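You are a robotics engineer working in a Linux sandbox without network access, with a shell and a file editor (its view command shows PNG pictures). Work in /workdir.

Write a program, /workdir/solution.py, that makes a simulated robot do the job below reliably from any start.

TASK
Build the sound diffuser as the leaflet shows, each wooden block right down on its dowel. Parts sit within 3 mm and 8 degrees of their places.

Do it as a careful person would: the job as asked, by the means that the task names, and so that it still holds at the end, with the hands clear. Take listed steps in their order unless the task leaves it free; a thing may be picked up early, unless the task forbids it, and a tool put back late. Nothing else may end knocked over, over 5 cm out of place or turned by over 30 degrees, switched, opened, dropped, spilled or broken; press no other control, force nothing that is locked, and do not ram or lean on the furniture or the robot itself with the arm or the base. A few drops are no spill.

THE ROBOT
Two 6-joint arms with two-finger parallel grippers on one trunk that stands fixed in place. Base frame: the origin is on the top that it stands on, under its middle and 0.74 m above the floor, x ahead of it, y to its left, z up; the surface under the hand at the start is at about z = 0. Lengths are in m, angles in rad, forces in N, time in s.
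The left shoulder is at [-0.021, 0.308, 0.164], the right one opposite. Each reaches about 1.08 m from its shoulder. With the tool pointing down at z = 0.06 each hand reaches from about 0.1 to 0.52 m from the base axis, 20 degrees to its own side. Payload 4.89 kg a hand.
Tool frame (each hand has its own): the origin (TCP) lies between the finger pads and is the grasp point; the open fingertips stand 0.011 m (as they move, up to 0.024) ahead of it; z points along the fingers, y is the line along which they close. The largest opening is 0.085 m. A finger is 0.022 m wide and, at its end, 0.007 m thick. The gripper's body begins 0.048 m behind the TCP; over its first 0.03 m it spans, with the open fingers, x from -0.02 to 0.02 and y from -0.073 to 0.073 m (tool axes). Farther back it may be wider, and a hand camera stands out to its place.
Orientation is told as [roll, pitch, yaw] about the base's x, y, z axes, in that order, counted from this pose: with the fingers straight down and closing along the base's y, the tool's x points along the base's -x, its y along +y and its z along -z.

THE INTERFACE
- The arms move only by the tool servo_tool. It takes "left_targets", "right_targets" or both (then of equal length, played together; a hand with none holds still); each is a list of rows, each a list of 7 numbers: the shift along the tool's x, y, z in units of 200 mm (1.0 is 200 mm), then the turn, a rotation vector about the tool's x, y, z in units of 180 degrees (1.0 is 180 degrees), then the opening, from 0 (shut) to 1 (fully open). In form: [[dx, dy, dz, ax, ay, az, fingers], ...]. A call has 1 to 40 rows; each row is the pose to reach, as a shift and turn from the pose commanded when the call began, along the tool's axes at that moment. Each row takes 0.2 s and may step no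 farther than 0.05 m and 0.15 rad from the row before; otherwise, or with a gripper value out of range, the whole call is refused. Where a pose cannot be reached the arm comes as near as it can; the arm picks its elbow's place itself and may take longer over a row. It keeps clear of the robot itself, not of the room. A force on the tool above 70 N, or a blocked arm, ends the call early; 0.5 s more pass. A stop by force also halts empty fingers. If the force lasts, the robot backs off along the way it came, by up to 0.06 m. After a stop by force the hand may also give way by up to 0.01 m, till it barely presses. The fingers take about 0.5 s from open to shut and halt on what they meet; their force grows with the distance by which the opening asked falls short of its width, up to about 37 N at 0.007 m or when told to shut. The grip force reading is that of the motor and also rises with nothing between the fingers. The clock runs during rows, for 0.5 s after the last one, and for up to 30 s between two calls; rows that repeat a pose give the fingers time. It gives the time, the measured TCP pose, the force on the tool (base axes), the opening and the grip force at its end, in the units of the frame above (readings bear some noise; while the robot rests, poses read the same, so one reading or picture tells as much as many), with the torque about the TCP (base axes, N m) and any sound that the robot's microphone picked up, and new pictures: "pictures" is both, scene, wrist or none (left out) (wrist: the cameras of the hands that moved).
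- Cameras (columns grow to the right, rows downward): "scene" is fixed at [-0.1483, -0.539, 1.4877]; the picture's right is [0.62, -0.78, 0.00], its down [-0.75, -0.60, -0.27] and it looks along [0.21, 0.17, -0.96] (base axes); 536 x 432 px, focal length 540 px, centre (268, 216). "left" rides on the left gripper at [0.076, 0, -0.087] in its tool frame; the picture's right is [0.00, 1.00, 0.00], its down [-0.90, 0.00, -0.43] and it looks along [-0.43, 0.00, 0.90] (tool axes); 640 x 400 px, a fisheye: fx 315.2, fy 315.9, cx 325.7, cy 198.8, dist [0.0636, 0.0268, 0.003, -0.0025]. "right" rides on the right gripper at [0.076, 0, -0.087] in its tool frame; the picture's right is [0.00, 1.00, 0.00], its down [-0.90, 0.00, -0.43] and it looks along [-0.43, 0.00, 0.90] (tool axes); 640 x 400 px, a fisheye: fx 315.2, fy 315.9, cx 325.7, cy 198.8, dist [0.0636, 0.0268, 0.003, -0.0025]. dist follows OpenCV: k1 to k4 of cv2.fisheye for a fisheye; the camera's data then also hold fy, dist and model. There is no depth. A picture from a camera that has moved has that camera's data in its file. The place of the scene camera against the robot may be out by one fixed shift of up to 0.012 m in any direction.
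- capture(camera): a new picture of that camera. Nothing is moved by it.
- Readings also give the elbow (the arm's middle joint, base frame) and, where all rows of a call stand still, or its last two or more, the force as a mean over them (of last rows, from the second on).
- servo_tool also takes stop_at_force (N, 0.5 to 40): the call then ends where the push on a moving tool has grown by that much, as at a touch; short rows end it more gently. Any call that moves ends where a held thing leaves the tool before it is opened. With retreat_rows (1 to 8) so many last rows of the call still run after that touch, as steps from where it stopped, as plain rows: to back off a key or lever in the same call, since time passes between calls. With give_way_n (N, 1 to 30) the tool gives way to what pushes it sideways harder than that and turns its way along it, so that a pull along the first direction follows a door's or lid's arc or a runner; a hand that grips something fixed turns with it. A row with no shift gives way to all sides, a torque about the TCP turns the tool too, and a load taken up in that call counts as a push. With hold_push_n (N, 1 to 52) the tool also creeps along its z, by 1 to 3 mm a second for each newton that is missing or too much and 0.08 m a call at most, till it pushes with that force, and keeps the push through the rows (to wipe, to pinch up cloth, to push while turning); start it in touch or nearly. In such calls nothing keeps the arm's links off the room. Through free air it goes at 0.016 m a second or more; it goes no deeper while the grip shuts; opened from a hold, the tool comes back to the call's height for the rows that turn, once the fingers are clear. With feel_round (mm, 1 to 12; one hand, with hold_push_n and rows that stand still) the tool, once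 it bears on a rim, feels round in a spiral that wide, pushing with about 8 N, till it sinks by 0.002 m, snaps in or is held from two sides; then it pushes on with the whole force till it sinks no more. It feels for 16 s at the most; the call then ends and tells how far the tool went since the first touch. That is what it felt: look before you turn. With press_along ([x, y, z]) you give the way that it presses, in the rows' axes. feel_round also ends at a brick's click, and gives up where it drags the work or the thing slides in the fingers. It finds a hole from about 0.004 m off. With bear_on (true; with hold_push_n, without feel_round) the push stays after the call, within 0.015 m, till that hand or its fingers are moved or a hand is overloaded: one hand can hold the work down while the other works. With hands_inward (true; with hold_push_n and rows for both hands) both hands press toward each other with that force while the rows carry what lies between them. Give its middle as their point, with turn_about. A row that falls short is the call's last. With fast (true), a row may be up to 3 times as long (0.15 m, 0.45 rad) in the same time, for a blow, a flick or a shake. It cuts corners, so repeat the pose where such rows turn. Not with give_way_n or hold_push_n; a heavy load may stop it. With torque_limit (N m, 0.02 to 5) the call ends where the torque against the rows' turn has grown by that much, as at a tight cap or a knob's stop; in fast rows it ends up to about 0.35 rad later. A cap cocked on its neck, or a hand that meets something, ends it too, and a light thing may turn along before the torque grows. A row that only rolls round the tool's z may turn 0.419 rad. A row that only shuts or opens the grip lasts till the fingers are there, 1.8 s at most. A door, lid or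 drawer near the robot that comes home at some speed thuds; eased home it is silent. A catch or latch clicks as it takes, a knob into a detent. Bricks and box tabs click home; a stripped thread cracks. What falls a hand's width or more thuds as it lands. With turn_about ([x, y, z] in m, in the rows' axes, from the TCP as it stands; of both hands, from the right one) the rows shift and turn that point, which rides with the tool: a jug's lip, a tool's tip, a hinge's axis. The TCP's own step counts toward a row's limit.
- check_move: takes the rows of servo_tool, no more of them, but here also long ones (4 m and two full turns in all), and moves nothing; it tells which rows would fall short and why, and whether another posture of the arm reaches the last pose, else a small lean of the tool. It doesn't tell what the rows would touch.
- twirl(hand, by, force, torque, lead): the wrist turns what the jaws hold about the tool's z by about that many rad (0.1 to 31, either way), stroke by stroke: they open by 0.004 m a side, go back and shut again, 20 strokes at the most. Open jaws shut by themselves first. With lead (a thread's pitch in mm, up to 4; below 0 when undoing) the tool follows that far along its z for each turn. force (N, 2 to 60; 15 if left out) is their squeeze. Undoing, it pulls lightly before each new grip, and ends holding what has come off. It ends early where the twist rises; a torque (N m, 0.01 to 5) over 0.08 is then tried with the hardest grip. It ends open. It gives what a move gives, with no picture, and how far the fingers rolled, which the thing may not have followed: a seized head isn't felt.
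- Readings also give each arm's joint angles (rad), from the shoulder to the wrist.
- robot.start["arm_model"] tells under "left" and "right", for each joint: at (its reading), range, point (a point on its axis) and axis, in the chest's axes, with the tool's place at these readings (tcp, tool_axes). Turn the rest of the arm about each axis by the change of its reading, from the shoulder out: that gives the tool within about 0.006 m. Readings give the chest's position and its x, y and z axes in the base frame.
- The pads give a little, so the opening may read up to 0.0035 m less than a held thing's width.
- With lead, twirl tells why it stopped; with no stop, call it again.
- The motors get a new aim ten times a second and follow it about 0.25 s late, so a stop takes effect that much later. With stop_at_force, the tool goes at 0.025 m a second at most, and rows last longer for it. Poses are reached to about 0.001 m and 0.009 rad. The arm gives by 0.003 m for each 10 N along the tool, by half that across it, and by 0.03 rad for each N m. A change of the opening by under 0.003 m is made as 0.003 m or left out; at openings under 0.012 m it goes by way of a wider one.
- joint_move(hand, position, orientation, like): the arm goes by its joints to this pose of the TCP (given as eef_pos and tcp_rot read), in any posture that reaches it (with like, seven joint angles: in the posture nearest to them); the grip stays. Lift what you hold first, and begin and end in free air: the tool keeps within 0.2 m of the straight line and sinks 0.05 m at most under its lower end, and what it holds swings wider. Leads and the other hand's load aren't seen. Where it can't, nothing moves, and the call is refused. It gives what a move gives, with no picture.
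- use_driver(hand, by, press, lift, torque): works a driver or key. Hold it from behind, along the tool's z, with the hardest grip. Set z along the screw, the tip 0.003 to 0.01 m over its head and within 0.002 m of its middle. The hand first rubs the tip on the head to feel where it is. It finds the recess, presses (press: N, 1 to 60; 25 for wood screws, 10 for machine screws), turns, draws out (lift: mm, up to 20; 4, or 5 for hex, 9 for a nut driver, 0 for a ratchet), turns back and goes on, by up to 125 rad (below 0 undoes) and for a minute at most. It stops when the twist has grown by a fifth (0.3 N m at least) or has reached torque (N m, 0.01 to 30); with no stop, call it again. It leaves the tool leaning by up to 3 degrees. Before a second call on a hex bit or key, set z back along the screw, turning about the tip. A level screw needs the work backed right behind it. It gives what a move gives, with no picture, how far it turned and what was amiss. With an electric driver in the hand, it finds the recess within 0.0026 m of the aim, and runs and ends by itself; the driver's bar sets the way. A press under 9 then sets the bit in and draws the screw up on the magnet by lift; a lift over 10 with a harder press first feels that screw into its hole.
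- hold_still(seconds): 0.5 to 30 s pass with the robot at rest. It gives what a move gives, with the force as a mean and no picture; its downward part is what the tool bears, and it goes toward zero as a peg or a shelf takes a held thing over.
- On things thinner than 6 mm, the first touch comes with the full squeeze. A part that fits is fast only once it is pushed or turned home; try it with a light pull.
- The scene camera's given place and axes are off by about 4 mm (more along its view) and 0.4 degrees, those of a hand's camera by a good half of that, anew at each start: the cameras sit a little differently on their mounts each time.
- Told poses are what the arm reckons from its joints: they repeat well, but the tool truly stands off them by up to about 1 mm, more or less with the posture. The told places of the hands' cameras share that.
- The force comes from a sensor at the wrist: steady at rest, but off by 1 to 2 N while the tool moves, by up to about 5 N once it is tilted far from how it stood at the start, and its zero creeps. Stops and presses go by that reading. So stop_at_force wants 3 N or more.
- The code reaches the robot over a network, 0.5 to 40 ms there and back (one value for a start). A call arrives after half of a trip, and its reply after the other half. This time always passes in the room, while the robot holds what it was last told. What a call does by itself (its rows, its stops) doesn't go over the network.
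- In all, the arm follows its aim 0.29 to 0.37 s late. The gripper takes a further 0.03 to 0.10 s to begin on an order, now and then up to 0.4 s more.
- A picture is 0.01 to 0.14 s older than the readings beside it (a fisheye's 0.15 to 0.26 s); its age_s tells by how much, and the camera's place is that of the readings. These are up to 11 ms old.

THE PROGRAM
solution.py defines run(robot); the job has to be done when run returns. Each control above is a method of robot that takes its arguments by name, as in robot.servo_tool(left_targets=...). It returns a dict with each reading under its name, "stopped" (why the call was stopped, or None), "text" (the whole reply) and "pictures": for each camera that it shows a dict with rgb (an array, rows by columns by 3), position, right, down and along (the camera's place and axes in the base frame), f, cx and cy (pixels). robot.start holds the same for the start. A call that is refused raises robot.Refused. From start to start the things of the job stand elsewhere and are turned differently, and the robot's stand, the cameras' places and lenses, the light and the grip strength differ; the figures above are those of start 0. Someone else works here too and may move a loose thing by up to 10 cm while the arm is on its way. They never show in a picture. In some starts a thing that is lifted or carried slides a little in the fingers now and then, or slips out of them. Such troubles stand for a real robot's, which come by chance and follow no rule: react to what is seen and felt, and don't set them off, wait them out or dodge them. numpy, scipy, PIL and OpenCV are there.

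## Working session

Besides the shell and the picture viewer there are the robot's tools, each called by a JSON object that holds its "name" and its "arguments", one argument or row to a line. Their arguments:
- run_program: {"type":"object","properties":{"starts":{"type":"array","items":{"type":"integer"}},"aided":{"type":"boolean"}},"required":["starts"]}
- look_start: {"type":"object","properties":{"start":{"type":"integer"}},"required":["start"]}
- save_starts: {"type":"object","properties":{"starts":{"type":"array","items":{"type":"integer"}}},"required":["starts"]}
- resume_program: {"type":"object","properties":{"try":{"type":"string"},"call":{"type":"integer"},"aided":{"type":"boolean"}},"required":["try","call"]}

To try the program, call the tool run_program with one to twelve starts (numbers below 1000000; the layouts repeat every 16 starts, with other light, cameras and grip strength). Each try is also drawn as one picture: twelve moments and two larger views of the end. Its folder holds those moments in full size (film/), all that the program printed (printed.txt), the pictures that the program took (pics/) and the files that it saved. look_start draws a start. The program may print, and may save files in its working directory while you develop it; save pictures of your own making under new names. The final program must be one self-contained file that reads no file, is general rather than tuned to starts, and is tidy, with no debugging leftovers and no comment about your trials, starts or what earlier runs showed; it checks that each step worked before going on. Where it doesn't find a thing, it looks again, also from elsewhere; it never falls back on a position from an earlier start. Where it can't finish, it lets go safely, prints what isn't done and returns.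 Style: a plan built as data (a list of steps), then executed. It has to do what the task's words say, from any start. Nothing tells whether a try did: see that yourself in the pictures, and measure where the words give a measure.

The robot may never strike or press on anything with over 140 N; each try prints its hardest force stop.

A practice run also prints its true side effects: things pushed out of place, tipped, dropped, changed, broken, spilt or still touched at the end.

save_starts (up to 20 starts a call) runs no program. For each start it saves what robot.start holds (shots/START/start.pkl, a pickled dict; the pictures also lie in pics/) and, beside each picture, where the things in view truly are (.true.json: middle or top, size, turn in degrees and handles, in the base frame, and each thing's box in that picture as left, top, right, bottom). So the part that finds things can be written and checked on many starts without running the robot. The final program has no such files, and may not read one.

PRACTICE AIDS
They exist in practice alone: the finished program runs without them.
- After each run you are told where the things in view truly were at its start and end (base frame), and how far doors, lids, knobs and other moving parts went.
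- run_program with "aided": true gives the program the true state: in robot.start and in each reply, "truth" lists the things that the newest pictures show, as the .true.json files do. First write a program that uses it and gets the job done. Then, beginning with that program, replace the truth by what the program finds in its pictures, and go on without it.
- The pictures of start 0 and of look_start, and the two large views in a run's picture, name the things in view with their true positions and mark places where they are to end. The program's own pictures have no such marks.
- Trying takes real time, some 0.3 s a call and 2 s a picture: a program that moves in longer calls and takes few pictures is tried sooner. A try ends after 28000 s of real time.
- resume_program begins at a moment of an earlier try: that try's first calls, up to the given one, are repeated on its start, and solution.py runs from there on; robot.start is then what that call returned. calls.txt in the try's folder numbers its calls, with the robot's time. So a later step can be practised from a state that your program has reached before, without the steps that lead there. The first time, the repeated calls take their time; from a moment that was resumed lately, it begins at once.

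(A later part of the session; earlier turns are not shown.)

```bash
cd /workdir; cat src/50_job.py src/dbg.py src/e5.py
```

```text
# ------------------------------------------------------------------ the job

GRIP_OPENING = 0.030
TOUCH, PUSH = 8.0, 18.0  # newtons
BENCH_DEPTH = 0.56


class Builder:
    """Carries out the steps of the plan. A step raises Trouble if it cannot be seen to have worked."""

    def __init__(self, robot):
        self.arms = [Arm(robot, side) for side in ("right", "left")]
        self.bench = Bench()
        self.planner = Planner(self.arms, self.bench)

    # moving

    def rest(self, arm):
        if not arm.resting:
            self.fly(arm, self.planner.route(arm, self.planner.rest_joints(arm)))
            arm.resting = True

    def travel(self, arm, tcp, opening=None):
        """Go through the air to this pose, once the other arm has made room."""
        self.rest(self.planner.other(arm))
        way = self.planner.route(arm, arm.joints_for(tcp))
        arm.resting = arm.resting and not way
        self.fly(arm, way, opening)

    def fly(self, arm, way, opening=None):
        if not way:
            raise Trouble(f"the {arm.side} arm has no clear way")
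        stop = arm.follow(way, opening)
        if arm.load and not arm.holding:
            raise Trouble(f"the {arm.load.wood} block slipped from the fingers")
        if stop or length(difference(arm.tcp, way[-1])[0]) > 0.01:
            arm.aim = arm.tcp
            raise Trouble(f"the {arm.side} arm was held up on its way")

    def lower(self, arm, tcp, height, on_board, force=TOUCH, **options):
        """Come down toward the pose, feeling for a touch, to this height over it. Tell whether the tool got there."""
        arm.perch = hover(arm, tcp, on_board)
        way = (arm.perch - tcp) / (arm.perch - tcp)[2, 3]
        start, end = tcp + way * (arm.aim[2, 3] - tcp[2, 3]), tcp + way * height
        arm.follow(straight(arm.aim, start) + straight(start, end), stop_at_force=force, **options)
        if arm.load and not arm.holding:
            raise Trouble(f"the {arm.load.wood} block slipped from the fingers")
        return arm.tcp[2, 3] < tcp[2, 3] + max(height, 0) + 0.002

    def rise(self, arm):
        if arm.perch is not None:
            perch, arm.perch = arm.perch, None
            self.fly(arm, straight(arm.aim, perch))

    # looking

    def look(self, arm):
        picture = arm.picture()
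        rods = arm.links()[:-1] + self.planner.other(arm).links() + TRUNK
        blinds = moved(arm.tcp, hand_boxes(arm.width)) + [rod_box(*rod) for rod in rods]
        return View(picture, arm.mount, blinds, self.bench.things())

    def look_at(self, target, distance, earlier=(), arms=None, sight=-UP):
        """A picture of the target from a new side, or None if no hand can get there."""
        arms = arms or [arm for arm in self.arms if arm.load] or self.arms
        for arm, tcp in self.planner.viewpoints(target, distance, earlier, arms, sight)[:6]:
            try:
                self.travel(arm, tcp)
                return self.look(arm)
            except Trouble:
                if arm.load and not arm.holding:
                    raise
        return None

    def search(self, around, spread, distance, sight=-UP):
        """Yield pictures and their targets round a place, always of the spots that were seen least."""
        spots = level_grid((BENCH_DEPTH / 2, around[1]), 0.9, 0.03, 0.04).reshape(-1, 3)
        spots = spots[(spots[:, 0] > 0) & (spots[:, 0] < BENCH_DEPTH)]
        worth = np.exp(-length(spots[:, :2] - around) / spread)
        nearby = np.exp(-(length(spots[:, None] - spots) / 0.12) ** 2)
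        views = []
        for _ in range(14):
            n = np.argmax(nearby @ worth / np.sqrt(nearby.sum(axis=1)))
            worth *= 1 - 0.6 * nearby[n]
            view = self.look_at(spots[n], distance, views, sight=sight)
            if view:
                yield view, spots[n]
                views.append(view)
                worth[view.sees(spots, self.bench.things()) & (length(spots - view.eye) < 1.3 * distance)] *= 0.25

    def take_in(self, view, centre, radius, lying=False):
        """Bring what is known of the blocks round this place in line with the picture."""
        bench = self.bench
        for block in bench.sure():
            if length(block.pose[:2, 3] - centre[:2]) < radius:
                others = bench.fixed() + [other.solid for other in bench.sure() if other is not block]
                seen = judge_block(view, block.wood, block.pose, others, 0.005, colour_weight=0.4)
                if seen.distance < max(block.distance, 0.3):
                    block.doubtful = seen.merit < 0.45
                    if not block.doubtful:
                        block.pose, block.distance = seen.pose, seen.distance
        found = find_blocks(view, centre, radius, bench.fixed() + [block.solid for block in bench.sure()], lying)
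        bench.extent += [block.pose[:2, 3] for block in found if not block.doubtful]
        bench.blocks = found + [block for block in bench.blocks
                                if not block.doubtful or all(apart(block.pose, new.pose) > SIDE for new in found)]
        bench.blocks = [block for block in bench.blocks if not block.doubtful or bench.lacking(block.wood) > 0]

    def follow_board(self, view, others=()):
        """Measure the board anew. Tell whether it still lies where it lay."""
        bench = self.bench
        others = [block.solid for block in bench.blocks] + list(others)
        fit = fit_board(view, bench.board, bench.built, others, (0.004, 0.004, 0, 0, 0, 0.02))
        if fit.support > 0.55:
            bench.board = fit.pose
        return fit.support > 0.55

    def follow_load(self, arm, view):
        """Measure how the block sits in the fingers."""
        wood, frame = arm.load.wood, arm.tcp @ arm.load.pose
        fit = fit_block(view, wood, frame, [], (0.002, 0.002, 0.001, 0.003, 0.01, 0.01))
        if fit.support < 0.8:
            slid = fit_block(view, wood, frame, [], (0.008, 0.0015, 0.012, 0, 0.15, 0))
            fit = max(fit, slid, key=lambda fit: fit.support)
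        if fit.support > 0.5:
            arm.load.pose = np.linalg.inv(arm.tcp) @ fit.pose
        return fit.support > 0.5

    # the steps of the survey

    def lift_hands(self):
        for arm in self.arms:
            self.fly(arm, straight(arm.aim, raised(arm.aim, max(ROOM_TOP + 0.12 - arm.aim[2, 3], 0))))

    def find_board(self):
        bench = self.bench
        around = (BENCH_MIDDLE, -0.25) if bench.board is None else bench.board[:2, 3]
        for view, _ in self.search(around, 0.25, 0.42):
            board = find_board(view, bench.built)
            if board is not None:
                bench.board = board
                bench.extent.append(board[:2, 3])
                return
        raise Trouble("the board was not found")

    def calibrate(self, arm):
        """Learn how the hand's camera sits, from pictures of the board from several sides."""
        bench, views, fits = self.bench, [], []
        for _ in range(9):
            view = self.look_at(raised(bench.board, DOWEL_TOP)[:3, 3], 0.27, views, [arm])
            fit = view and fit_board(view, bench.board, bench.built, [], (0.01, 0.01, 0.008, 0, 0, 0.04))
            if not fit or fit.support < 0.55:
                self.find_board()
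                continue
            views, fits = views[-3:] + [view], fits[-3:] + [fit]
            if len(views) == 4:
                board = on_table(*fits[0].pose[:2, 3], yaw_of(fits[0].pose))
                mount, board, _ = calibrate(views, fits, board)
                fits = [fit_board(view, board, bench.built, [], (0.002, 0.002, 0, 0, 0, 0.01)) for view in views]
                mount, board, miss = calibrate(views, fits, board)
                if miss < 0.4:
                    arm.mount, arm.calibrated, bench.board = mount, True, board
                    return
        raise Trouble(f"the {arm.side} camera could not be calibrated")

    def calibrate_nearer_camera(self):
        self.calibrate(min(self.arms, key=lambda arm: length(arm.base - self.bench.board[:3, 3])))

    def read_leaflet(self):
        for view, _ in self.search((0.46, self.bench.board[1, 3]), 0.15, 0.33, unit(np.array([0.6, 0, -0.8]))):
            self.bench.leaflet = find_leaflet(view, [])
            if self.bench.leaflet:
                return
        raise Trouble("the leaflet could not be read")

    def find_blocks(self, woods=tuple(HEIGHT)):
        """Look till all blocks of these woods are accounted for: closely at doubtful ones, else from place to place."""
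        bench, views = self.bench, []
        lost = [block.pose for block in bench.blocks if block.doubtful and block.wood in woods]
        looks = self.search(lost[0][:2, 3], 0.1, 0.33) if lost else self.search(bench.board[:2, 3], 0.5, 0.38)
        for turn in range(30):
            wanted = [wood for wood in woods if bench.lacking(wood) > 0]
            if not wanted:
                return
            hints = [block for block in bench.blocks if block.doubtful and block.wood in wanted]
            if hints and (lost or turn > 2) and turn % 3 < 2:
                hint = max(hints, key=lambda block: block.merit)
                view, target = self.look_at(hint.pose[:3, 3], 0.27, views), hint.pose[:3, 3]
                bench.blocks.remove(hint)
            else:
                view, target = next(looks, (None, None))
            if view:
                views.append(view)
                self.take_in(view, target, 0.33, lying=bool(lost))

    # the steps of the building

    def fill(self, cell):
        """Bring a block of the right wood onto this cell's dowel, making room or trying anew as need be."""
        wood = self.bench.leaflet.pattern[cell]
        for _ in range(14):
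            self.find_blocks([wood])
            move = self.planner.next_move(wood, cell)
            if not move:
                raise Trouble(f"no {wood} block can be brought there")
            try:
                if not move.arm.calibrated:
                    self.calibrate(move.arm)
                elif not self.planner.other(move.arm).resting:
                    self.rest(self.planner.other(move.arm))
                else:
                    self.pick(move)
                    self.insert(move) if move.cell else self.put_down(move)
            except Trouble as trouble:
                print(f"{trouble}; trying anew")
                self.free_hand(move)
            if cell in self.bench.built:
                return
        raise Trouble("too many attempts")

    def pick(self, move):
        arm, block, start = move.arm, move.block, move.start
        grasp = grasp_of(block.wood, move.tilt)
        try:
            self.travel(arm, hover(arm, start @ grasp, False), PICK_OPENING)
        except Trouble:
            self.planner.refused.append((arm.side, start @ grasp))
            raise
        for tcp in (start @ grasp, move.end @ grasp):
            if not arm.reaches(tcp):
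                self.planner.refused.append((arm.side, tcp))
                raise Trouble(f"a pose is out of the {arm.side} arm's reach")
        for height in (GRIP_DEPTH + 0.015, 0):
            before = block.pose
            self.take_in(self.look(arm), block.pose[:3, 3], 0.13)
            start = block.pose @ np.linalg.inv(before) @ start
            if block.doubtful or self.planner.best_frame(move, start[None], False) is None:
                raise Trouble(f"the {block.wood} block cannot be taken as planned")
            if not self.lower(arm, start @ grasp, height, False):
                raise Trouble("the fingers met something")
        arm.grip(GRIP_OPENING)
        if not arm.holding:
            raise Trouble(f"the fingers did not close on the {block.wood} block")
        self.bench.blocks.remove(block)
        arm.load = Block(block.wood, np.linalg.inv(arm.tcp) @ start)
        self.rise(arm)

    def insert(self, move):
        arm, bench, wood, cell = move.arm, self.bench, move.block.wood, move.cell
        for attempt in range(6):
            end = self.planner.best_frame(move, quarters(bench.board @ seat(cell, wood)), True)
            if end is None:
                raise Trouble("the dowel is out of reach")
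            self.travel(arm, hover(arm, end @ grasp_of(wood, move.tilt), True))
            if self.slide_on(arm, cell, np.linalg.inv(bench.board) @ end, force=PUSH, give_way_n=2):
                bench.built[cell] = wood
                self.let_go(arm)
                self.check_seat(self.look(arm), cell)
                return
            self.rise(arm)
        raise Trouble(f"the {wood} block does not go onto its dowel")

    def slide_on(self, arm, cell, place, **options):
        """Lower the block to its place on the board, measuring both on the way. Tell whether it got right down."""
        bench = self.bench
        tops = [FLOOR + HEIGHT[wood] for other, wood in bench.built.items() if length(np.subtract(other, cell)) < 1.5]
        for height in (max(tops, default=DOWEL_TOP) - FLOOR + 0.008, -0.0015):
            view = self.look(arm)
            self.follow_load(arm, view)
            if not self.follow_board(view, moved(arm.tcp, [arm.load.solid])):
                self.rise(arm)
                self.find_board()
                return False
            tcp = bench.board @ place @ np.linalg.inv(arm.load.pose)
            if not self.lower(arm, tcp, height, True, **(options if height < 0 else {})):
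                return False
        return True

    def check_seat(self, view, cell):
        bench = self.bench
        wood = bench.built[cell]
        self.follow_board(view)
        place = bench.board @ seat(cell, wood)
        others = [solid for solid in bench.things() if apart(solid.pose, place) > 0.001]
        fit = fit_block(view, wood, place, others, (0, 0, 0.015, 0, 0, 0.15))
        shift, turn = difference(place, fit.pose)
        return fit.support > 0.5 and length(shift) < 0.003 and length(turn) < 0.1

    def put_down(self, move):
        arm, wood = move.arm, move.block.wood
        self.travel(arm, hover(arm, move.end @ grasp_of(wood, move.tilt), False))
        self.follow_load(arm, self.look(arm))
        if not self.lower(arm, move.end @ np.linalg.inv(arm.load.pose), -0.001, False):
            raise Trouble("the spot for the block is not free")
        self.bench.blocks.append(Block(wood, move.end))
        self.let_go(arm)

    def let_go(self, arm):
        arm.load = None
        arm.grip(RELEASE_OPENING)
        self.rise(arm)

    def free_hand(self, move):
        """After trouble, bring the hand back up, empty."""
        arm = move.arm
        if arm.load and not arm.holding:
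            self.bench.blocks.append(Block(arm.load.wood, on_table(*arm.tcp[:2, 3], 0, SIDE / 2), doubtful=True))
            arm.load = None
        if not arm.load:
            self.let_go(arm)
            return
        self.rise(arm)
        end = self.planner.best_frame(move, self.planner.free_spots(move.block, False), False)
        if end is None:
            raise Trouble("there is no room to put the block down")
        self.put_down(move._replace(end=end, cell=None))

    def withdraw(self):
        for arm in self.arms:
            self.rest(arm)


def building_steps(builder):
    """Wood by wood, as the leaflet orders; the cells far from the arms come first."""
    bench = builder.bench

    def order(cell):
        middle = bench.board @ cell_pose(cell, 0)
        return HEIGHT[bench.leaflet.pattern[cell]], -min(length(middle[:3, 3] - arm.base) for arm in builder.arms)

    return [(f"set a {bench.leaflet.pattern[cell]} block in column {cell[0] + 1}, row {cell[1] + 1}", builder.fill, cell)
            for cell in sorted(CELLS, key=order)]


def carry_out(plan):
    """Do the steps in their order. Tell whether all of them worked."""
    for number, (_, action, *arguments) in enumerate(plan):
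        try:
            action(*arguments)
        except Trouble as trouble:
            print(f"Stopped: {trouble}. Not done: " + "; ".join(step[0] for step in plan[number:]) + ".")
            return False
    return True


def run(robot):
    builder = Builder(robot)
    survey = [("lift the hands", builder.lift_hands),
              ("find the board", builder.find_board),
              ("calibrate a hand's camera", builder.calibrate_nearer_camera),
              ("read the leaflet", builder.read_leaflet),
              ("find the blocks", builder.find_blocks)]
    if carry_out(survey) and carry_out(building_steps(builder)):
        print("The diffuser is built.")
    carry_out([("withdraw the hands", builder.withdraw)])


# ---- debugging layer (not part of the final program)
import pickle, time, traceback, copy
np.set_printoptions(precision=4,suppress=True,linewidth=200)
LOG=open('log.txt','w');VIEWS=[];B=[None]
def L(*a):
    b=B[0];t=max(x.reply.get('clock',0) for x in b.arms) if b else 0
    print('%6.1f'%t,*a,file=LOG,flush=True)
def P(T): return '(%.4f %.4f %.4f y%.1f)'%(*T[:3,3],np.degrees(yaw_of(T)))
def D(a,b):
    s,t=difference(a,b);return '[%.1f %.1f %.1f mm %.0f %.0f %.0f mrad]'%(*(s*1e3),*(t*1e3))
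def wrap(cls,name,before=None,after=None):
    f=getattr(cls,name) if cls else globals()[name]
    def g(*a,**k):
        if before: before(*a,**k)
        try: r=f(*a,**k)
        except Trouble as e: L('  !',name,e);raise
        if after: after(r,*a,**k)
        return r
    setattr(cls,name,g) if cls else globals().__setitem__(name,g)
wrap(Builder,'__init__',after=lambda r,s,robot:B.__setitem__(0,s))
def _look(v,s,arm):
    n=len(VIEWS);VIEWS.append(1);v.n=n
    pic=dict(arm.reply['pictures'][arm.side]);pic['rgb']=cv2.imencode('.png',np.ascontiguousarray(pic['rgb']))[1]
    b=s.bench
    pickle.dump(dict(pic=pic,mount=arm.mount,blinds=[tuple(x) for x in v.blinds],tcp=arm.tcp,side=arm.side,width=arm.width,board=b.board,built=dict(b.built),leaflet=b.leaflet and tuple(b.leaflet.solid),
        blocks=[dict(vars(x)) for x in b.blocks],load=arm.load and dict(vars(arm.load)),truth=arm.reply.get('truth')),open('v%03d.pkl'%n,'wb'))
    L('  view',n,arm.side,P(arm.tcp),'cpu %.0f'%time.process_time())
wrap(Builder,'look',after=_look)
def _note(r,s,reply):
    if B[0] and (reply.get('stopped') or 'sound' in reply.get('text','')): L('   stop',P(s.tcp),reply[s.side+'_contact_force'],s.width,(reply.get('stopped') or '')[:130],[l for l in reply['text'].split('\n') if 'sound' in l])
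wrap(Arm,'note',after=_note)
for n in 'lift_hands find_board read_leaflet withdraw travel rise put_down free_hand insert'.split(): wrap(Builder,n)
wrap(Builder,'find_board',after=lambda r,s:L('board',P(s.bench.board)))
wrap(Builder,'calibrate',after=lambda r,s,a:L('cal',a.side,D(np.eye(4),a.mount),P(s.bench.board)))
wrap(None,'calibrate',after=lambda r,v,f,g:L('   miss %.2f'%r[2],['%.2f'%x.support for x in f]))
wrap(Builder,'read_leaflet',after=lambda r,s:L('leaflet',P(s.bench.leaflet.solid.pose),' '.join(''.join(s.bench.leaflet.pattern[c,r][0] for c in range(5)) for r in range(4))))
wrap(Builder,'take_in',after=lambda r,s,v,c,rad,lying=False:(rad>.2 or any(b.doubtful for b in s.bench.blocks) or any(s.bench.lacking(w) for w in HEIGHT)) and L('   lacking',[s.bench.lacking(w) for w in HEIGHT],'missing',[(b.wood,P(b.pose)) for b in s.bench.blocks if b.doubtful]))
wrap(None,'find_blocks',after=lambda r,*a,**k:r and L('   new',['%s%s%s (%.3f %.3f) %.2f/%.2f'%(b.wood[0],'' if b.upright else '~','?'*int(b.doubtful),*b.pose[:2,3],b.merit,b.distance) for b in r]))
wrap(Builder,'pick',before=lambda s,m:L('PICK',m.arm.side,m.block.wood,P(m.start),'tilt',m.tilt,'->',m.cell,P(m.end)))
wrap(None,'fit_block',after=lambda r,v,w,f,o,reach:L('    fit_block',D(f,r.pose),'%.2f'%r.support,len(r.points)))
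wrap(None,'fit_board',after=lambda r,v,f,b,o,reach:L('    fit_board',D(f,r.pose),'%.2f'%r.support,len(r.points)))
wrap(Builder,'lower',after=lambda r,s,a,t,h,ob,**k:(h<=0 or not r) and L('   lower',r,'h %.4f'%h,'dz %.1f'%(1e3*(a.tcp[2,3]-t[2,3])),a.reply[a.side+'_contact_force'],k))
wrap(Builder,'check_seat',after=lambda r,s,v,c:L('   seat',c,r))
wrap(Arm,'reaches',after=lambda r,s,t:r or L('   not reached',P(t),s.robot.check_move(**{s.side+'_targets':s.rows([t],s.opening)})['text'][:400]))
def _world(r,s,*a):
    b=s.bench
    if not a: pickle.dump((b.board,tuple(b.leaflet.solid),b.leaflet.pattern,[(x.wood,x.pose) for x in b.sure()]),open('world.pkl','wb'))
wrap(Builder,'find_blocks',after=_world)
_run=run
def run(robot):
    try: _run(robot)
    except Exception: L(traceback.format_exc());print(traceback.format_exc()[-600:])
    L('END cpu %.0f'%time.process_time())
class Done(Exception): pass
_slide=Builder.slide_on
def slide_on(self,arm,cell,place,**o):
    bench=self.bench
    for k,(dx,dy) in enumerate([(0,0),(1.5,0),(0,1.5),(-2.5,0),(0,-2.5),(3.5,0)]):
        for opt in (dict(force=18),dict(force=18,give_way_n=2)):
            v=self.look(arm);self.follow_load(arm,v);self.follow_board(v,moved(arm.tcp,[arm.load.solid]))
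            tcp=bench.board@place@pose((dx/1e3,dy/1e3,0))@np.linalg.inv(arm.load.pose)
            self.lower(arm,tcp,.022,True)
            t=arm.reply['clock'];r=self.lower(arm,tcp,-.0015,True,**opt);L('EXP',arm.load.wood,dx,dy,opt,r,D(tcp,arm.tcp),arm.reply[arm.side+'_contact_force'],'t %.1f'%(arm.reply['clock']-t))
            arm.go(raised(arm.aim,.025))
    return _slide(self,arm,cell,place,**o)
Builder.slide_on=slide_on
_steps=building_steps
def building_steps(b):
    s=_steps(b);return [s[0],s[15]] if b.robot0 else []
_init=Builder.__init__
def init(s,robot):
    _init(s,robot);s.robot0=abs(robot.start['left_eef_pos'][0]-0.5518)<1e-3 or True
Builder.__init__=init
```

```bash
cd /workdir; cat dev.py sim.py; grep -n "EXP\|stop\|!" runs/010_start13/log.txt | cut -c1-260 | head -50
```

```text
import glob,pickle,sys,time
for f in sorted(glob.glob('/workdir/src/[0-9]*.py')): exec(compile(open(f).read(),f,'exec'))
from PIL import Image, ImageDraw
np.set_printoptions(precision=4,suppress=True,linewidth=170)
def logs():
    out={}
    for f in sorted(glob.glob('/workdir/runs/007_start*/log.pkl')):
        out[int(f.split('start')[1].split('/')[0])]=pickle.load(open(f,'rb'))
    return dict(sorted(out.items()))
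class FakeRobot:
    def __init__(s,n): s.start=pickle.load(open(f'/workdir/shots/{n}/start.pkl','rb'))
ARMS={k:Arm(FakeRobot(0),k) for k in('left','right')}
def mkview(e,mount=np.eye(4),things=[]):
    a=ARMS[e['side']];o=ARMS['left' if e['side']=='right' else 'right']
    rods=a.posture(a.joints_for(e['tcp']))[1][:-1]+o.posture(np.array([-2.2,0,1.4,1.4,np.pi/2,-1.0]))[1]+TRUNK
    return View(e['pic'],mount,moved(e['tcp'],hand_boxes(e['width']))+[rod_box(*r) for r in rods],things)
def truth(log):
    T={}
    for e in log:
        for t in e['truth']: T[t['name'],tuple(t['centre'])]=t
    b=[t for t in T.values() if t['name']=='dowel board'][0]
    board=on_table(*b['centre'][:2],np.radians(b['yaw']))@pose((0,0.008,0))
    return board,[(t['name'].split()[0],on_table(*t['centre'][:2],np.radians(t['yaw']),HEIGHT[t['name'].split()[0]]/2)) for t in T.values() if t is not b]
def draw(view,items,scale=2,crop=None):
    im=Image.fromarray(view.rgb.astype('uint8')).resize((640*scale,400*scale),Image.BICUBIC);d=ImageDraw.Draw(im)
    for pts,col in items:
        uv=pts if pts.shape[-1]==2 else view.project(pts)
        for u,v in ((uv.reshape(-1,2)+0.5)*scale-0.5): d.ellipse((u-0.8,v-0.8,u+0.8,v+0.8),fill=col)
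    return im.crop([c*scale for c in crop]) if crop else im
def sheet(ims,cols,out='/workdir/v/a.png'):
    w=max(i.width for i in ims);h=max(i.height for i in ims)
    W=Image.new('RGB',(w*cols,h*((len(ims)+cols-1)//cols)))
    for k,i in enumerate(ims): W.paste(i,((k%cols)*w,(k//cols)*h))
    W.save(out)
def loadv(run,n):
    import glob as G
    e=pickle.load(open(G.glob(f'/workdir/runs/{run}/v%03d.pkl'%n)[0],'rb'));e['pic']['rgb']=cv2.imdecode(e['pic']['rgb'],1)
    b=Bench();b.board=e['board'];b.built=e['built'];b.blocks=[Block(*x.values()) for x in e['blocks']];b.leaflet=e['leaflet'] and Leaflet(Box(*e['leaflet']),{})
    v=View(e['pic'],e['mount'],[Box(*x) for x in e['blinds']],b.things());v.tcp=e['tcp'];v.load=e['load'] and Block(**e['load']);v.side=e['side'];v.e=e
    return v,b
exec(open('dev.py').read())
W=pickle.load(open('worlds.pkl','rb'))
def simulate(board,leaf,pattern,blocks,verbose=True):
    arms=[Arm(FakeRobot(0),k) for k in('right','left')]
    def put(a,T,q=None):
        q=a.joints_for(T);a.aim=T;a.angles=q+2*np.pi*np.round((a.angles-q)/(2*np.pi))
    def run_way(a,way):
        for T in way: put(a,T)
        return len(way)
    bench=Bench();bench.board=board;bench.leaflet=Leaflet(Box(*leaf),pattern);bench.blocks=[Block(w,p) for w,p in blocks]
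    bench.extent=[p[:2,3] for w,p in blocks]
    P=Planner(arms,bench)
    for a in arms: a.angles=REST.copy();put(a,a.posture(REST)[0]);a.resting=True
    arms[0].calibrated=True
    out=[];rows=0;t=time.time()
    for wood in HEIGHT:
        cells=sorted([c for c in CELLS if pattern[c]==wood],key=lambda c:-min(length((board@seat(c,wood))[:2,3]-a.base[:2]) for a in arms))
        for cell in cells:
            for _ in range(12):
                m=P.next_move(wood,cell)
                if m and not P.other(m.arm).resting:
                    o=P.other(m.arm);way=P.route(o,P.rest_joints(o))
                    if not way: out.append('NOREST');return False,out
                    rows+=run_way(o,way);o.resting=True
                    if abs(o.angles[0]+2.2)>.01: out.append('[rest %.1f]'%o.angles[0])
                    m=P.next_move(wood,cell)
                if not m: out.append('FAIL %s %s'%(wood,cell));return False,out
                a=m.arm;g=grasp_of(m.block.wood,m.tilt);a.load=None;a.opening=.058;a.resting=False;a.calibrated=True
                way=P.route(a,a.joints_for(hover(a,m.start@g,False)))
                if not way: out.append('NOROUTE1 %s'%wood);P.refused.append((a.side,m.start@g));continue
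                rows+=run_way(a,way);bench.blocks.remove(m.block);a.load=Block(m.block.wood,np.linalg.inv(g))
                way=P.route(a,a.joints_for(hover(a,m.end@g,m.cell is not None)))
                if not way: out.append('NOROUTE2 %s'%wood);bench.blocks.append(m.block);P.refused.append((a.side,m.start@g));continue
                rows+=run_way(a,way)
                tilt=m.tilt;a.load=None
                out.append('%s%s%s%s'%(m.block.wood[0],'L' if a.side=='left' else '','%+.0f'%(tilt*10) if abs(tilt)>.01 else '','' if m.cell else '>'))
                if m.cell: bench.built[cell]=wood;break
                bench.blocks.append(Block(m.block.wood,m.end@FLIP if m.block.pose[2,2]<-.9 else m.end))
            else: out.append('LOOP');return False,out
    out.append('rows %d t %.0f'%(rows,time.time()-t));return True,out
def random_world(seed):
    r=np.random.default_rng(seed);board,leaf,pattern,blocks=W[list(W)[seed%len(W)]]
    while True:
        dy=r.uniform(-.52,0)-board[1,3];S=pose((0,dy,0))
        B=S@board@pose((*r.uniform(-.02,.02,2),0),(0,0,r.choice([0,0,0,r.uniform(-3.14,3.14)])))
        bases=[rod_box(np.array([.06,y,0]),np.array([.06,y,.1]),.07) for y in(-.42,.42)]
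        lf=Box(S@leaf[0],leaf[1])
        pts=lambda p,h:point_gaps(np.array([[.06,-.42,.01],[.06,.42,.01],[0,0,.01]]),[Box(p,h)]).min()
        if min(pts(b.pose,b.half) for b in moved(B,board_solids({})))>.095 and box_gaps(*stacked(moved(B,board_solids({}))),[lf]).min()>.01: break
    out=[]
    for w,p in blocks:
        for k in range(500):
            q=on_table(*((S@p)[:2,3]+r.normal(size=2)*(.015+k*.001)),r.uniform(-3,3),HEIGHT[w]/2)
            if .03<q[0,3]<.5 and pts(q,block_half(w))>(.098 if w!='walnut' else .21) and box_gaps(q[None],block_half(w)[None],moved(B,board_solids({}))+[lf]+[Box(b,block_half(v)) for v,b in out])[0]>.012: break
        out.append((w,q))
    return B,tuple(lf),pattern,out
if __name__=='__main__':
    if len(sys.argv)==1:
        for s,w in W.items():
            ok,out=simulate(*w);print(s,' '.join(out),flush=True)
    else:
        for s in range(int(sys.argv[1]),int(sys.argv[2])):
            w=random_world(s);ok,out=simulate(*w)
            print(s,w[0][:2,3].round(2),'ok %d'%sum('>' in o for o in out) if ok and not any('NO' in o for o in out) else ' '.join(out),flush=True)
58: 168.3 EXP maple 0 0 {'force': 18} True [-0.3 0.3 -0.2 mm -1 -4 -4 mrad] [-1.5, 1.2, 6.0] t 1.7
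63: 173.0 EXP maple 0 0 {'force': 18, 'give_way_n': 2} True [0.2 -0.0 -0.2 mm -1 -2 0 mrad] [-1.2, 1.1, 5.7] t 1.8
68: 177.7 EXP maple 1.5 0 {'force': 18} True [0.3 0.3 -0.5 mm 2 2 2 mrad] [-1.0, 4.6, 8.0] t 1.8
73: 182.4 EXP maple 1.5 0 {'force': 18, 'give_way_n': 2} True [0.8 0.2 -0.5 mm 3 -5 1 mrad] [-2.4, 1.9, 8.5] t 1.8
77: 187.1    stop (0.3890 -0.3601 0.0599 y90.1) [0.3, 0.1, 0.1] 0.04 stopped in row 2 (right hand): the force on the tool changed by as much as was asked; the commanded pose now lies on the row's lin []
79: 187.1 EXP maple 0 1.5 {'force': 18} False [-0.4 -1.0 -10.8 mm 3 4 -2 mrad] [0.3, 0.1, 0.1] t 1.7
83: 192.1    stop (0.3890 -0.3593 0.0580 y89.7) [0.3, 0.5, -0.5] 0.04 stopped in row 2 (right hand): the force on the tool changed by as much as was asked; the commanded pose now lies on the row's lin []
85: 192.1 EXP maple 0 1.5 {'force': 18, 'give_way_n': 2} False [-0.1 -0.7 -10.8 mm 2 1 -1 mrad] [0.3, 0.5, -0.5] t 1.6
89: 197.2    stop (0.3893 -0.3577 0.0577 y89.6) [-0.1, -0.1, -0.9] 0.04 stopped in row 2 (right hand): the force on the tool changed by as much as was asked; the commanded pose now lies on the row's lin []
91: 197.2 EXP maple -2.5 0 {'force': 18} False [-0.7 0.5 -11.2 mm 5 -5 2 mrad] [-0.1, -0.1, -0.9] t 1.8
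95: 202.2    stop (0.3892 -0.3573 0.0566 y89.6) [0.3, 0.3, -0.7] 0.04 stopped in row 2 (right hand): the force on the tool changed by as much as was asked; the commanded pose now lies on the row's lin []
97: 202.2 EXP maple -2.5 0 {'force': 18, 'give_way_n': 2} False [-0.4 0.5 -10.8 mm 1 -5 4 mrad] [0.3, 0.3, -0.7] t 1.7
102: 207.4 EXP maple 0 -2.5 {'force': 18} False [-0.2 0.8 -2.8 mm -11 -7 6 mrad] [-2.0, 2.6, 12.7] t 1.8
107: 212.1 EXP maple 0 -2.5 {'force': 18, 'give_way_n': 2} False [-0.1 0.7 -3.2 mm -12 -11 2 mrad] [-1.7, -0.6, 11.9] t 1.8
111: 216.8    stop (0.3852 -0.3636 0.0579 y90.2) [0.2, 0.9, -0.5] 0.04 stopped in row 2 (right hand): the force on the tool changed by as much as was asked; the commanded pose now lies on the row's lin []
113: 216.8 EXP maple 3.5 0 {'force': 18} False [0.1 0.2 -14.0 mm -2 -2 2 mrad] [0.2, 0.9, -0.5] t 1.7
118: 222.4    stop (0.3860 -0.3610 0.0483 y90.2) [0.2, 0.3, 0.8] 0.04 stopped in row 2 (right hand): the force on the tool changed by as much as was asked; the commanded pose now lies on the row's lin []
120: 222.4 EXP maple 3.5 0 {'force': 18, 'give_way_n': 2} False [-1.6 0.8 -8.0 mm -3 -2 3 mrad] [0.2, 0.3, 0.8] t 1.8
129: 228.6    stop (0.3855 -0.3557 0.0484 y90.2) [-0.3, -0.6, -0.2] 0.04 stopped in row 2 (right hand): the force on the tool changed by as much as was asked; the commanded pose now lies on the row's lin []
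135: 240.2    stop (0.3860 -0.3555 0.0484 y90.2) [0.2, -0.7, -0.8] 0.04 stopped in row 2 (right hand): the force on the tool changed by as much as was asked; the commanded pose now lies on the row's lin []
137: 240.2 EXP maple 0 0 {'force': 18} False [-2.0 0.9 -8.6 mm -7 -5 2 mrad] [0.2, -0.7, -0.8] t 1.9
142: 245.3    stop (0.3862 -0.3547 0.0480 y90.1) [-0.8, -0.4, 0.3] 0.04 stopped in row 2 (right hand): the force on the tool changed by as much as was asked; the commanded pose now lies on the row's lin []
144: 245.3 EXP maple 0 0 {'force': 18, 'give_way_n': 2} False [-1.2 0.7 -8.2 mm -10 -9 5 mrad] [-0.8, -0.4, 0.3] t 1.7
149: 250.7    stop (0.3858 -0.3517 0.0496 y90.2) [-0.2, -0.3, 0.5] 0.04 stopped in row 2 (right hand): the force on the tool changed by as much as was asked; the commanded pose now lies on the row's lin []
151: 250.7 EXP maple 1.5 0 {'force': 18} False [-4.0 0.9 -16.4 mm -9 13 5 mrad] [-0.2, -0.3, 0.5] t 1.6
156: 254.3    stop (0.3859 -0.3528 0.0683 y90.3) [-1.3, -0.4, -2.8] 0.04 stopped in row 3 (right hand): the force on the tool changed by as much as was asked; the commanded pose now lies on the row's lin []
158: 255.8    stop (0.3877 -0.3508 0.0614 y90.5) [-0.7, -1.2, -0.6] 0.04 stopped in row 2 (right hand): the force on the tool changed by as much as was asked; the commanded pose now lies on the row's lin []
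160: 255.8 EXP maple 1.5 0 {'force': 18, 'give_way_n': 2} False [-9.6 2.3 -26.5 mm -6 57 -0 mrad] [-0.7, -1.2, -0.6] t 1.5
164: 259.8    stop (0.3859 -0.3513 0.0649 y90.7) [-1.2, -1.1, -0.1] 0.04 stopped in row 2 (right hand): the force on the tool changed by as much as was asked; the commanded pose now lies on the row's lin []
166: 261.3    stop (0.3872 -0.3504 0.0598 y90.5) [-1.8, -1.4, 1.5] 0.04 stopped in row 2 (right hand): the force on the tool changed by as much as was asked; the commanded pose now lies on the row's lin []
168: 261.3 EXP maple 0 1.5 {'force': 18} False [-10.2 0.9 -24.2 mm -6 58 -2 mrad] [-1.8, -1.4, 1.5] t 1.5
172: 265.3    stop (0.3871 -0.3509 0.0646 y90.7) [-1.0, -0.3, -1.0] 0.04 stopped in row 2 (right hand): the force on the tool changed by as much as was asked; the commanded pose now lies on the row's lin []
174: 266.8    stop (0.3890 -0.3488 0.0586 y90.4) [-0.1, 0.0, -1.0] 0.04 stopped in row 2 (right hand): the force on the tool changed by as much as was asked; the commanded pose now lies on the row's lin []
176: 266.8 EXP maple 0 1.5 {'force': 18, 'give_way_n': 2} False [-8.2 2.5 -23.9 mm -2 67 2 mrad] [-0.1, 0.0, -1.0] t 1.5
180: 270.7    stop (0.3856 -0.3486 0.0652 y90.5) [-0.7, 0.2, -1.7] 0.04 stopped in row 2 (right hand): the force on the tool changed by as much as was asked; the commanded pose now lies on the row's lin []
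182: 272.2    stop (0.3866 -0.3463 0.0607 y90.7) [-0.6, -1.6, 0.0] 0.04 stopped in row 2 (right hand): the force on the tool changed by as much as was asked; the commanded pose now lies on the row's lin []
184: 272.2 EXP maple -2.5 0 {'force': 18} False [-9.3 1.5 -25.6 mm -2 54 -1 mrad] [-0.6, -1.6, 0.0] t 1.5
188: 276.2    stop (0.3851 -0.3491 0.0637 y90.9) [-0.7, -1.2, -0.8] 0.04 stopped in row 2 (right hand): the force on the tool changed by as much as was asked; the commanded pose now lies on the row's lin []
190: 277.7    stop (0.3866 -0.3470 0.0589 y91.1) [-0.6, -0.5, -1.0] 0.04 stopped in row 2 (right hand): the force on the tool changed by as much as was asked; the commanded pose now lies on the row's lin []
192: 277.7 EXP maple -2.5 0 {'force': 18, 'give_way_n': 2} False [-8.9 2.1 -24.1 mm -4 68 -8 mrad] [-0.6, -0.5, -1.0] t 1.5
196: 281.6    stop (0.3830 -0.3510 0.0648 y90.6) [-1.1, -0.6, -1.7] 0.04 stopped in row 2 (right hand): the force on the tool changed by as much as was asked; the commanded pose now lies on the row's lin []
198: 283.1    stop (0.3838 -0.3495 0.0605 y90.7) [-0.2, -0.6, -0.4] 0.04 stopped in row 2 (right hand): the force on the tool changed by as much as was asked; the commanded pose now lies on the row's lin []
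200: 283.1 EXP maple 0 -2.5 {'force': 18} False [-9.7 1.6 -24.9 mm -3 49 -0 mrad] [-0.2, -0.6, -0.4] t 1.5
204: 287.1    stop (0.3829 -0.3512 0.0637 y91.1) [-1.0, -0.5, -0.1] 0.04 stopped in row 2 (right hand): the force on the tool changed by as much as was asked; the commanded pose now lies on the row's lin []
206: 288.6    stop (0.3837 -0.3487 0.0584 y91.0) [-0.4, -0.5, -0.5] 0.04 stopped in row 2 (right hand): the force on the tool changed by as much as was asked; the commanded pose now lies on the row's lin []
208: 288.6 EXP maple 0 -2.5 {'force': 18, 'give_way_n': 2} False [-7.9 1.5 -23.9 mm -5 71 -6 mrad] [-0.4, -0.5, -0.5] t 1.5
212: 292.5    stop (0.3860 -0.3544 0.0646 y90.9) [-1.0, -0.5, -0.2] 0.04 stopped in row 2 (right hand): the force on the tool changed by as much as was asked; the commanded pose now lies on the row's lin []
214: 294.1    stop (0.3874 -0.3523 0.0601 y90.8) [-0.3, -1.0, -0.4] 0.04 stopped in row 2 (right hand): the force on the tool changed by as much as was asked; the commanded pose now lies on the row's lin []
216: 294.1 EXP maple 3.5 0 {'force': 18} False [-8.9 2.1 -24.8 mm -3 56 -2 mrad] [-0.3, -1.0, -0.4] t 1.6
220: 298.0    stop (0.3848 -0.3550 0.0649 y90.9) [-0.3, -0.6, -1.2] 0.04 stopped in row 2 (right hand): the force on the tool changed by as much as was asked; the commanded pose now lies on the row's lin []
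```

```bash
cd /workdir; sed -n 50,165p runs/010_start13/log.txt | grep -v "stop \|EXP" | cut -c1-110
```

```text
 138.4 PICK right maple (0.1297 -0.6847 0.0150 y173.7) tilt 0.0 -> (1, 3) (0.3883 -0.3576 0.0330 y-89.8)
 144.1   view 14 right (0.1300 -0.6846 0.1759 y-6.5) cpu 18
 150.4   view 15 right (0.1298 -0.6843 0.0678 y-6.5) cpu 18
 152.9    lower True h 0.0000 dz -0.3 [0.2, 0.6, 0.1] {}
 160.8   view 16 right (0.3882 -0.3569 0.1934 y90.0) cpu 19
 160.8     fit_block [0.5 -0.6 0.4 mm -1 -16 -1 mrad] 0.94 31
 160.8     fit_board [0.1 0.1 0.0 mm 0 0 0 mrad] 0.99 100
 168.3    lower True h -0.0015 dz 0.2 [-1.5, 1.2, 6.0] {'force': 18}
 170.2   view 17 right (0.3884 -0.3575 0.0735 y90.5) cpu 19
 170.2     fit_block [-0.5 0.0 0.1 mm -1 -8 5 mrad] 1.00 30
 170.2     fit_board [0.1 -0.0 0.0 mm 0 0 1 mrad] 0.99 72
 173.0    lower True h -0.0015 dz 0.2 [-1.2, 1.1, 5.7] {'force': 18, 'give_way_n': 2}
 174.9   view 18 right (0.3885 -0.3574 0.0737 y90.0) cpu 19
 174.9     fit_block [0.3 -0.4 0.4 mm -0 -7 -1 mrad] 1.00 29
 174.9     fit_board [0.2 -0.1 0.0 mm 0 0 1 mrad] 0.97 68
 177.7    lower True h -0.0015 dz 0.5 [-1.0, 4.6, 8.0] {'force': 18}
 179.6   view 19 right (0.3884 -0.3590 0.0728 y90.0) cpu 19
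 179.6     fit_block [-0.3 0.1 0.5 mm 1 14 -3 mrad] 1.00 29
 179.6     fit_board [0.5 -0.1 0.0 mm 0 0 -3 mrad] 0.99 68
 182.4    lower True h -0.0015 dz 0.5 [-2.4, 1.9, 8.5] {'force': 18, 'give_way_n': 2}
 184.3   view 20 right (0.3885 -0.3592 0.0729 y90.0) cpu 19
 184.3     fit_block [-0.1 0.1 -0.0 mm 0 -6 -1 mrad] 1.00 29
 184.3     fit_board [0.7 -0.1 0.0 mm 0 0 -3 mrad] 1.00 73
 187.1    lower False h -0.0015 dz 10.8 [0.3, 0.1, 0.1] {'force': 18}
 188.9   view 21 right (0.3895 -0.3595 0.0858 y90.1) cpu 19
 188.9     fit_block [-0.2 0.6 1.9 mm -1 20 6 mrad] 0.93 27
 188.9     fit_board [-0.1 0.3 0.0 mm 0 0 0 mrad] 0.99 73
 192.1    lower False h -0.0015 dz 10.8 [0.3, 0.5, -0.5] {'force': 18, 'give_way_n': 2}
 193.9   view 22 right (0.3887 -0.3592 0.0830 y89.7) cpu 19
 193.9     fit_block [0.1 -0.1 0.7 mm -1 1 -2 mrad] 0.96 24
 193.9     fit_board [0.4 0.5 0.0 mm 0 0 -1 mrad] 0.92 68
 197.2    lower False h -0.0015 dz 11.2 [-0.1, -0.1, -0.9] {'force': 18}
 199.1   view 23 right (0.3892 -0.3571 0.0823 y89.7) cpu 19
 199.1     fit_block [-0.2 -0.1 0.7 mm -0 -23 -1 mrad] 0.96 24
 199.1     fit_board [-0.8 -0.2 0.0 mm 0 0 1 mrad] 0.99 73
 202.2    lower False h -0.0015 dz 10.8 [0.3, 0.3, -0.7] {'force': 18, 'give_way_n': 2}
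 204.1   view 24 right (0.3894 -0.3572 0.0820 y89.6) cpu 19
 204.1     fit_block [0.7 -0.2 1.6 mm -0 0 -1 mrad] 0.88 21
 204.1     fit_board [-0.2 0.2 0.0 mm 0 0 0 mrad] 1.00 72
 207.4    lower False h -0.0015 dz 2.8 [-2.0, 2.6, 12.7] {'force': 18}
 209.2   view 25 right (0.3867 -0.3584 0.0674 y89.6) cpu 19
 209.2     fit_block [-0.2 0.1 0.2 mm 1 -0 -1 mrad] 0.92 22
 209.2     fit_board [0.6 -1.9 0.0 mm 0 0 5 mrad] 0.97 65
 212.1    lower False h -0.0015 dz 3.2 [-1.7, -0.6, 11.9] {'force': 18, 'give_way_n': 2}
 214.0   view 26 right (0.3848 -0.3582 0.0673 y90.1) cpu 19
 214.0     fit_block [-0.2 -0.1 -0.0 mm 1 -21 0 mrad] 0.92 22
 214.0     fit_board [0.5 -2.0 0.0 mm 0 0 2 mrad] 0.96 64
 216.8    lower False h -0.0015 dz 14.0 [0.2, 0.9, -0.5] {'force': 18}
 218.6   view 27 right (0.3848 -0.3629 0.0829 y90.2) cpu 19
 218.6     fit_block [1.7 0.2 2.3 mm -0 10 7 mrad] 0.62 15
 218.6     fit_block [1.6 -0.0 3.5 mm -0 144 -0 mrad] 1.00 23
 218.6     fit_board [-0.0 0.2 0.0 mm 0 0 1 mrad] 0.99 69
 222.4    lower False h -0.0015 dz 8.2 [0.2, 0.3, 0.8] {'force': 18, 'give_way_n': 2}
 224.3   view 28 right (0.3853 -0.3609 0.0727 y90.2) cpu 19
 224.3     fit_block [1.7 -0.2 0.6 mm 0 0 -0 mrad] 0.35 8
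 224.3     fit_block [4.3 -0.1 11.7 mm 0 114 -0 mrad] 0.30 3
 224.3     fit_board [0.1 -0.1 0.0 mm 0 0 0 mrad] 0.96 68
 226.7   view 29 right (0.3853 -0.3568 0.0626 y90.2) cpu 20
 226.7     fit_block [1.5 -0.2 0.5 mm 0 0 3 mrad] 0.52 12
 226.7     fit_block [-6.0 0.9 -10.2 mm 0 -1 0 mrad] 0.41 12
 226.7     fit_board [-0.1 -0.1 0.0 mm 0 0 -0 mrad] 0.90 62
 228.6    lower False h -0.0015 dz 8.7 [-0.3, -0.6, -0.2] {'force': 18.0, 'give_way_n': 2}
 232.1   view 30 right (0.3844 -0.3586 0.1936 y90.2) cpu 20
 232.1     fit_block [0.8 0.3 0.1 mm -1 1 6 mrad] 0.43 9
 232.1     fit_block [-6.2 -2.3 -11.0 mm 0 -5 -0 mrad] 0.48 14
 232.1     fit_board [-0.7 0.1 0.0 mm 0 0 2 mrad] 0.95 103
 240.2    lower False h -0.0015 dz 8.7 [0.2, -0.7, -0.8] {'force': 18}
 242.1   view 31 right (0.3853 -0.3555 0.0726 y90.2) cpu 20
 242.1     fit_block [1.0 0.3 0.2 mm 0 3 -4 mrad] 0.41 9
 242.1     fit_block [-6.8 -1.9 -10.6 mm -0 -4 0 mrad] 0.41 12
 242.1     fit_board [0.0 0.4 0.0 mm 0 0 1 mrad] 0.96 65
 245.3    lower False h -0.0015 dz 8.3 [-0.8, -0.4, 0.3] {'force': 18, 'give_way_n': 2}
 247.2   view 32 right (0.3858 -0.3548 0.0726 y90.1) cpu 20
 247.2     fit_block [0.2 0.4 0.5 mm 0 0 -0 mrad] 0.39 9
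 247.2     fit_block [2.4 0.4 5.7 mm 0 198 0 mrad] 0.67 8
 247.2     fit_board [-0.6 -0.0 0.0 mm 0 0 2 mrad] 0.93 67
 250.7    lower False h -0.0015 dz 16.9 [-0.2, -0.3, 0.5] {'force': 18}
 252.6   view 33 right (0.3849 -0.3530 0.0743 y90.2) cpu 20
 252.6     fit_block [-0.8 -0.2 -0.6 mm 0 -0 0 mrad] 0.50 8
 252.6     fit_block [-1.1 -0.4 -1.5 mm -0 149 -0 mrad] 0.94 15
 252.6     fit_board [-0.1 0.1 0.0 mm 0 0 -0 mrad] 0.89 70
 254.3    lower False h 0.0220 dz 34.9 [-1.3, -0.4, -2.8] {}
 255.8    lower False h -0.0015 dz 28.0 [-0.7, -1.2, -0.6] {'force': 18, 'give_way_n': 2}
 257.7   view 34 right (0.3878 -0.3520 0.0863 y90.5) cpu 21
 257.7     fit_block [0.8 0.5 -0.1 mm -0 -8 1 mrad] 0.94 15
 257.7     fit_board [0.2 -0.1 0.0 mm 0 0 -0 mrad] 0.87 77
 259.8    lower False h 0.0220 dz 31.4 [-1.2, -1.1, -0.1] {}
```

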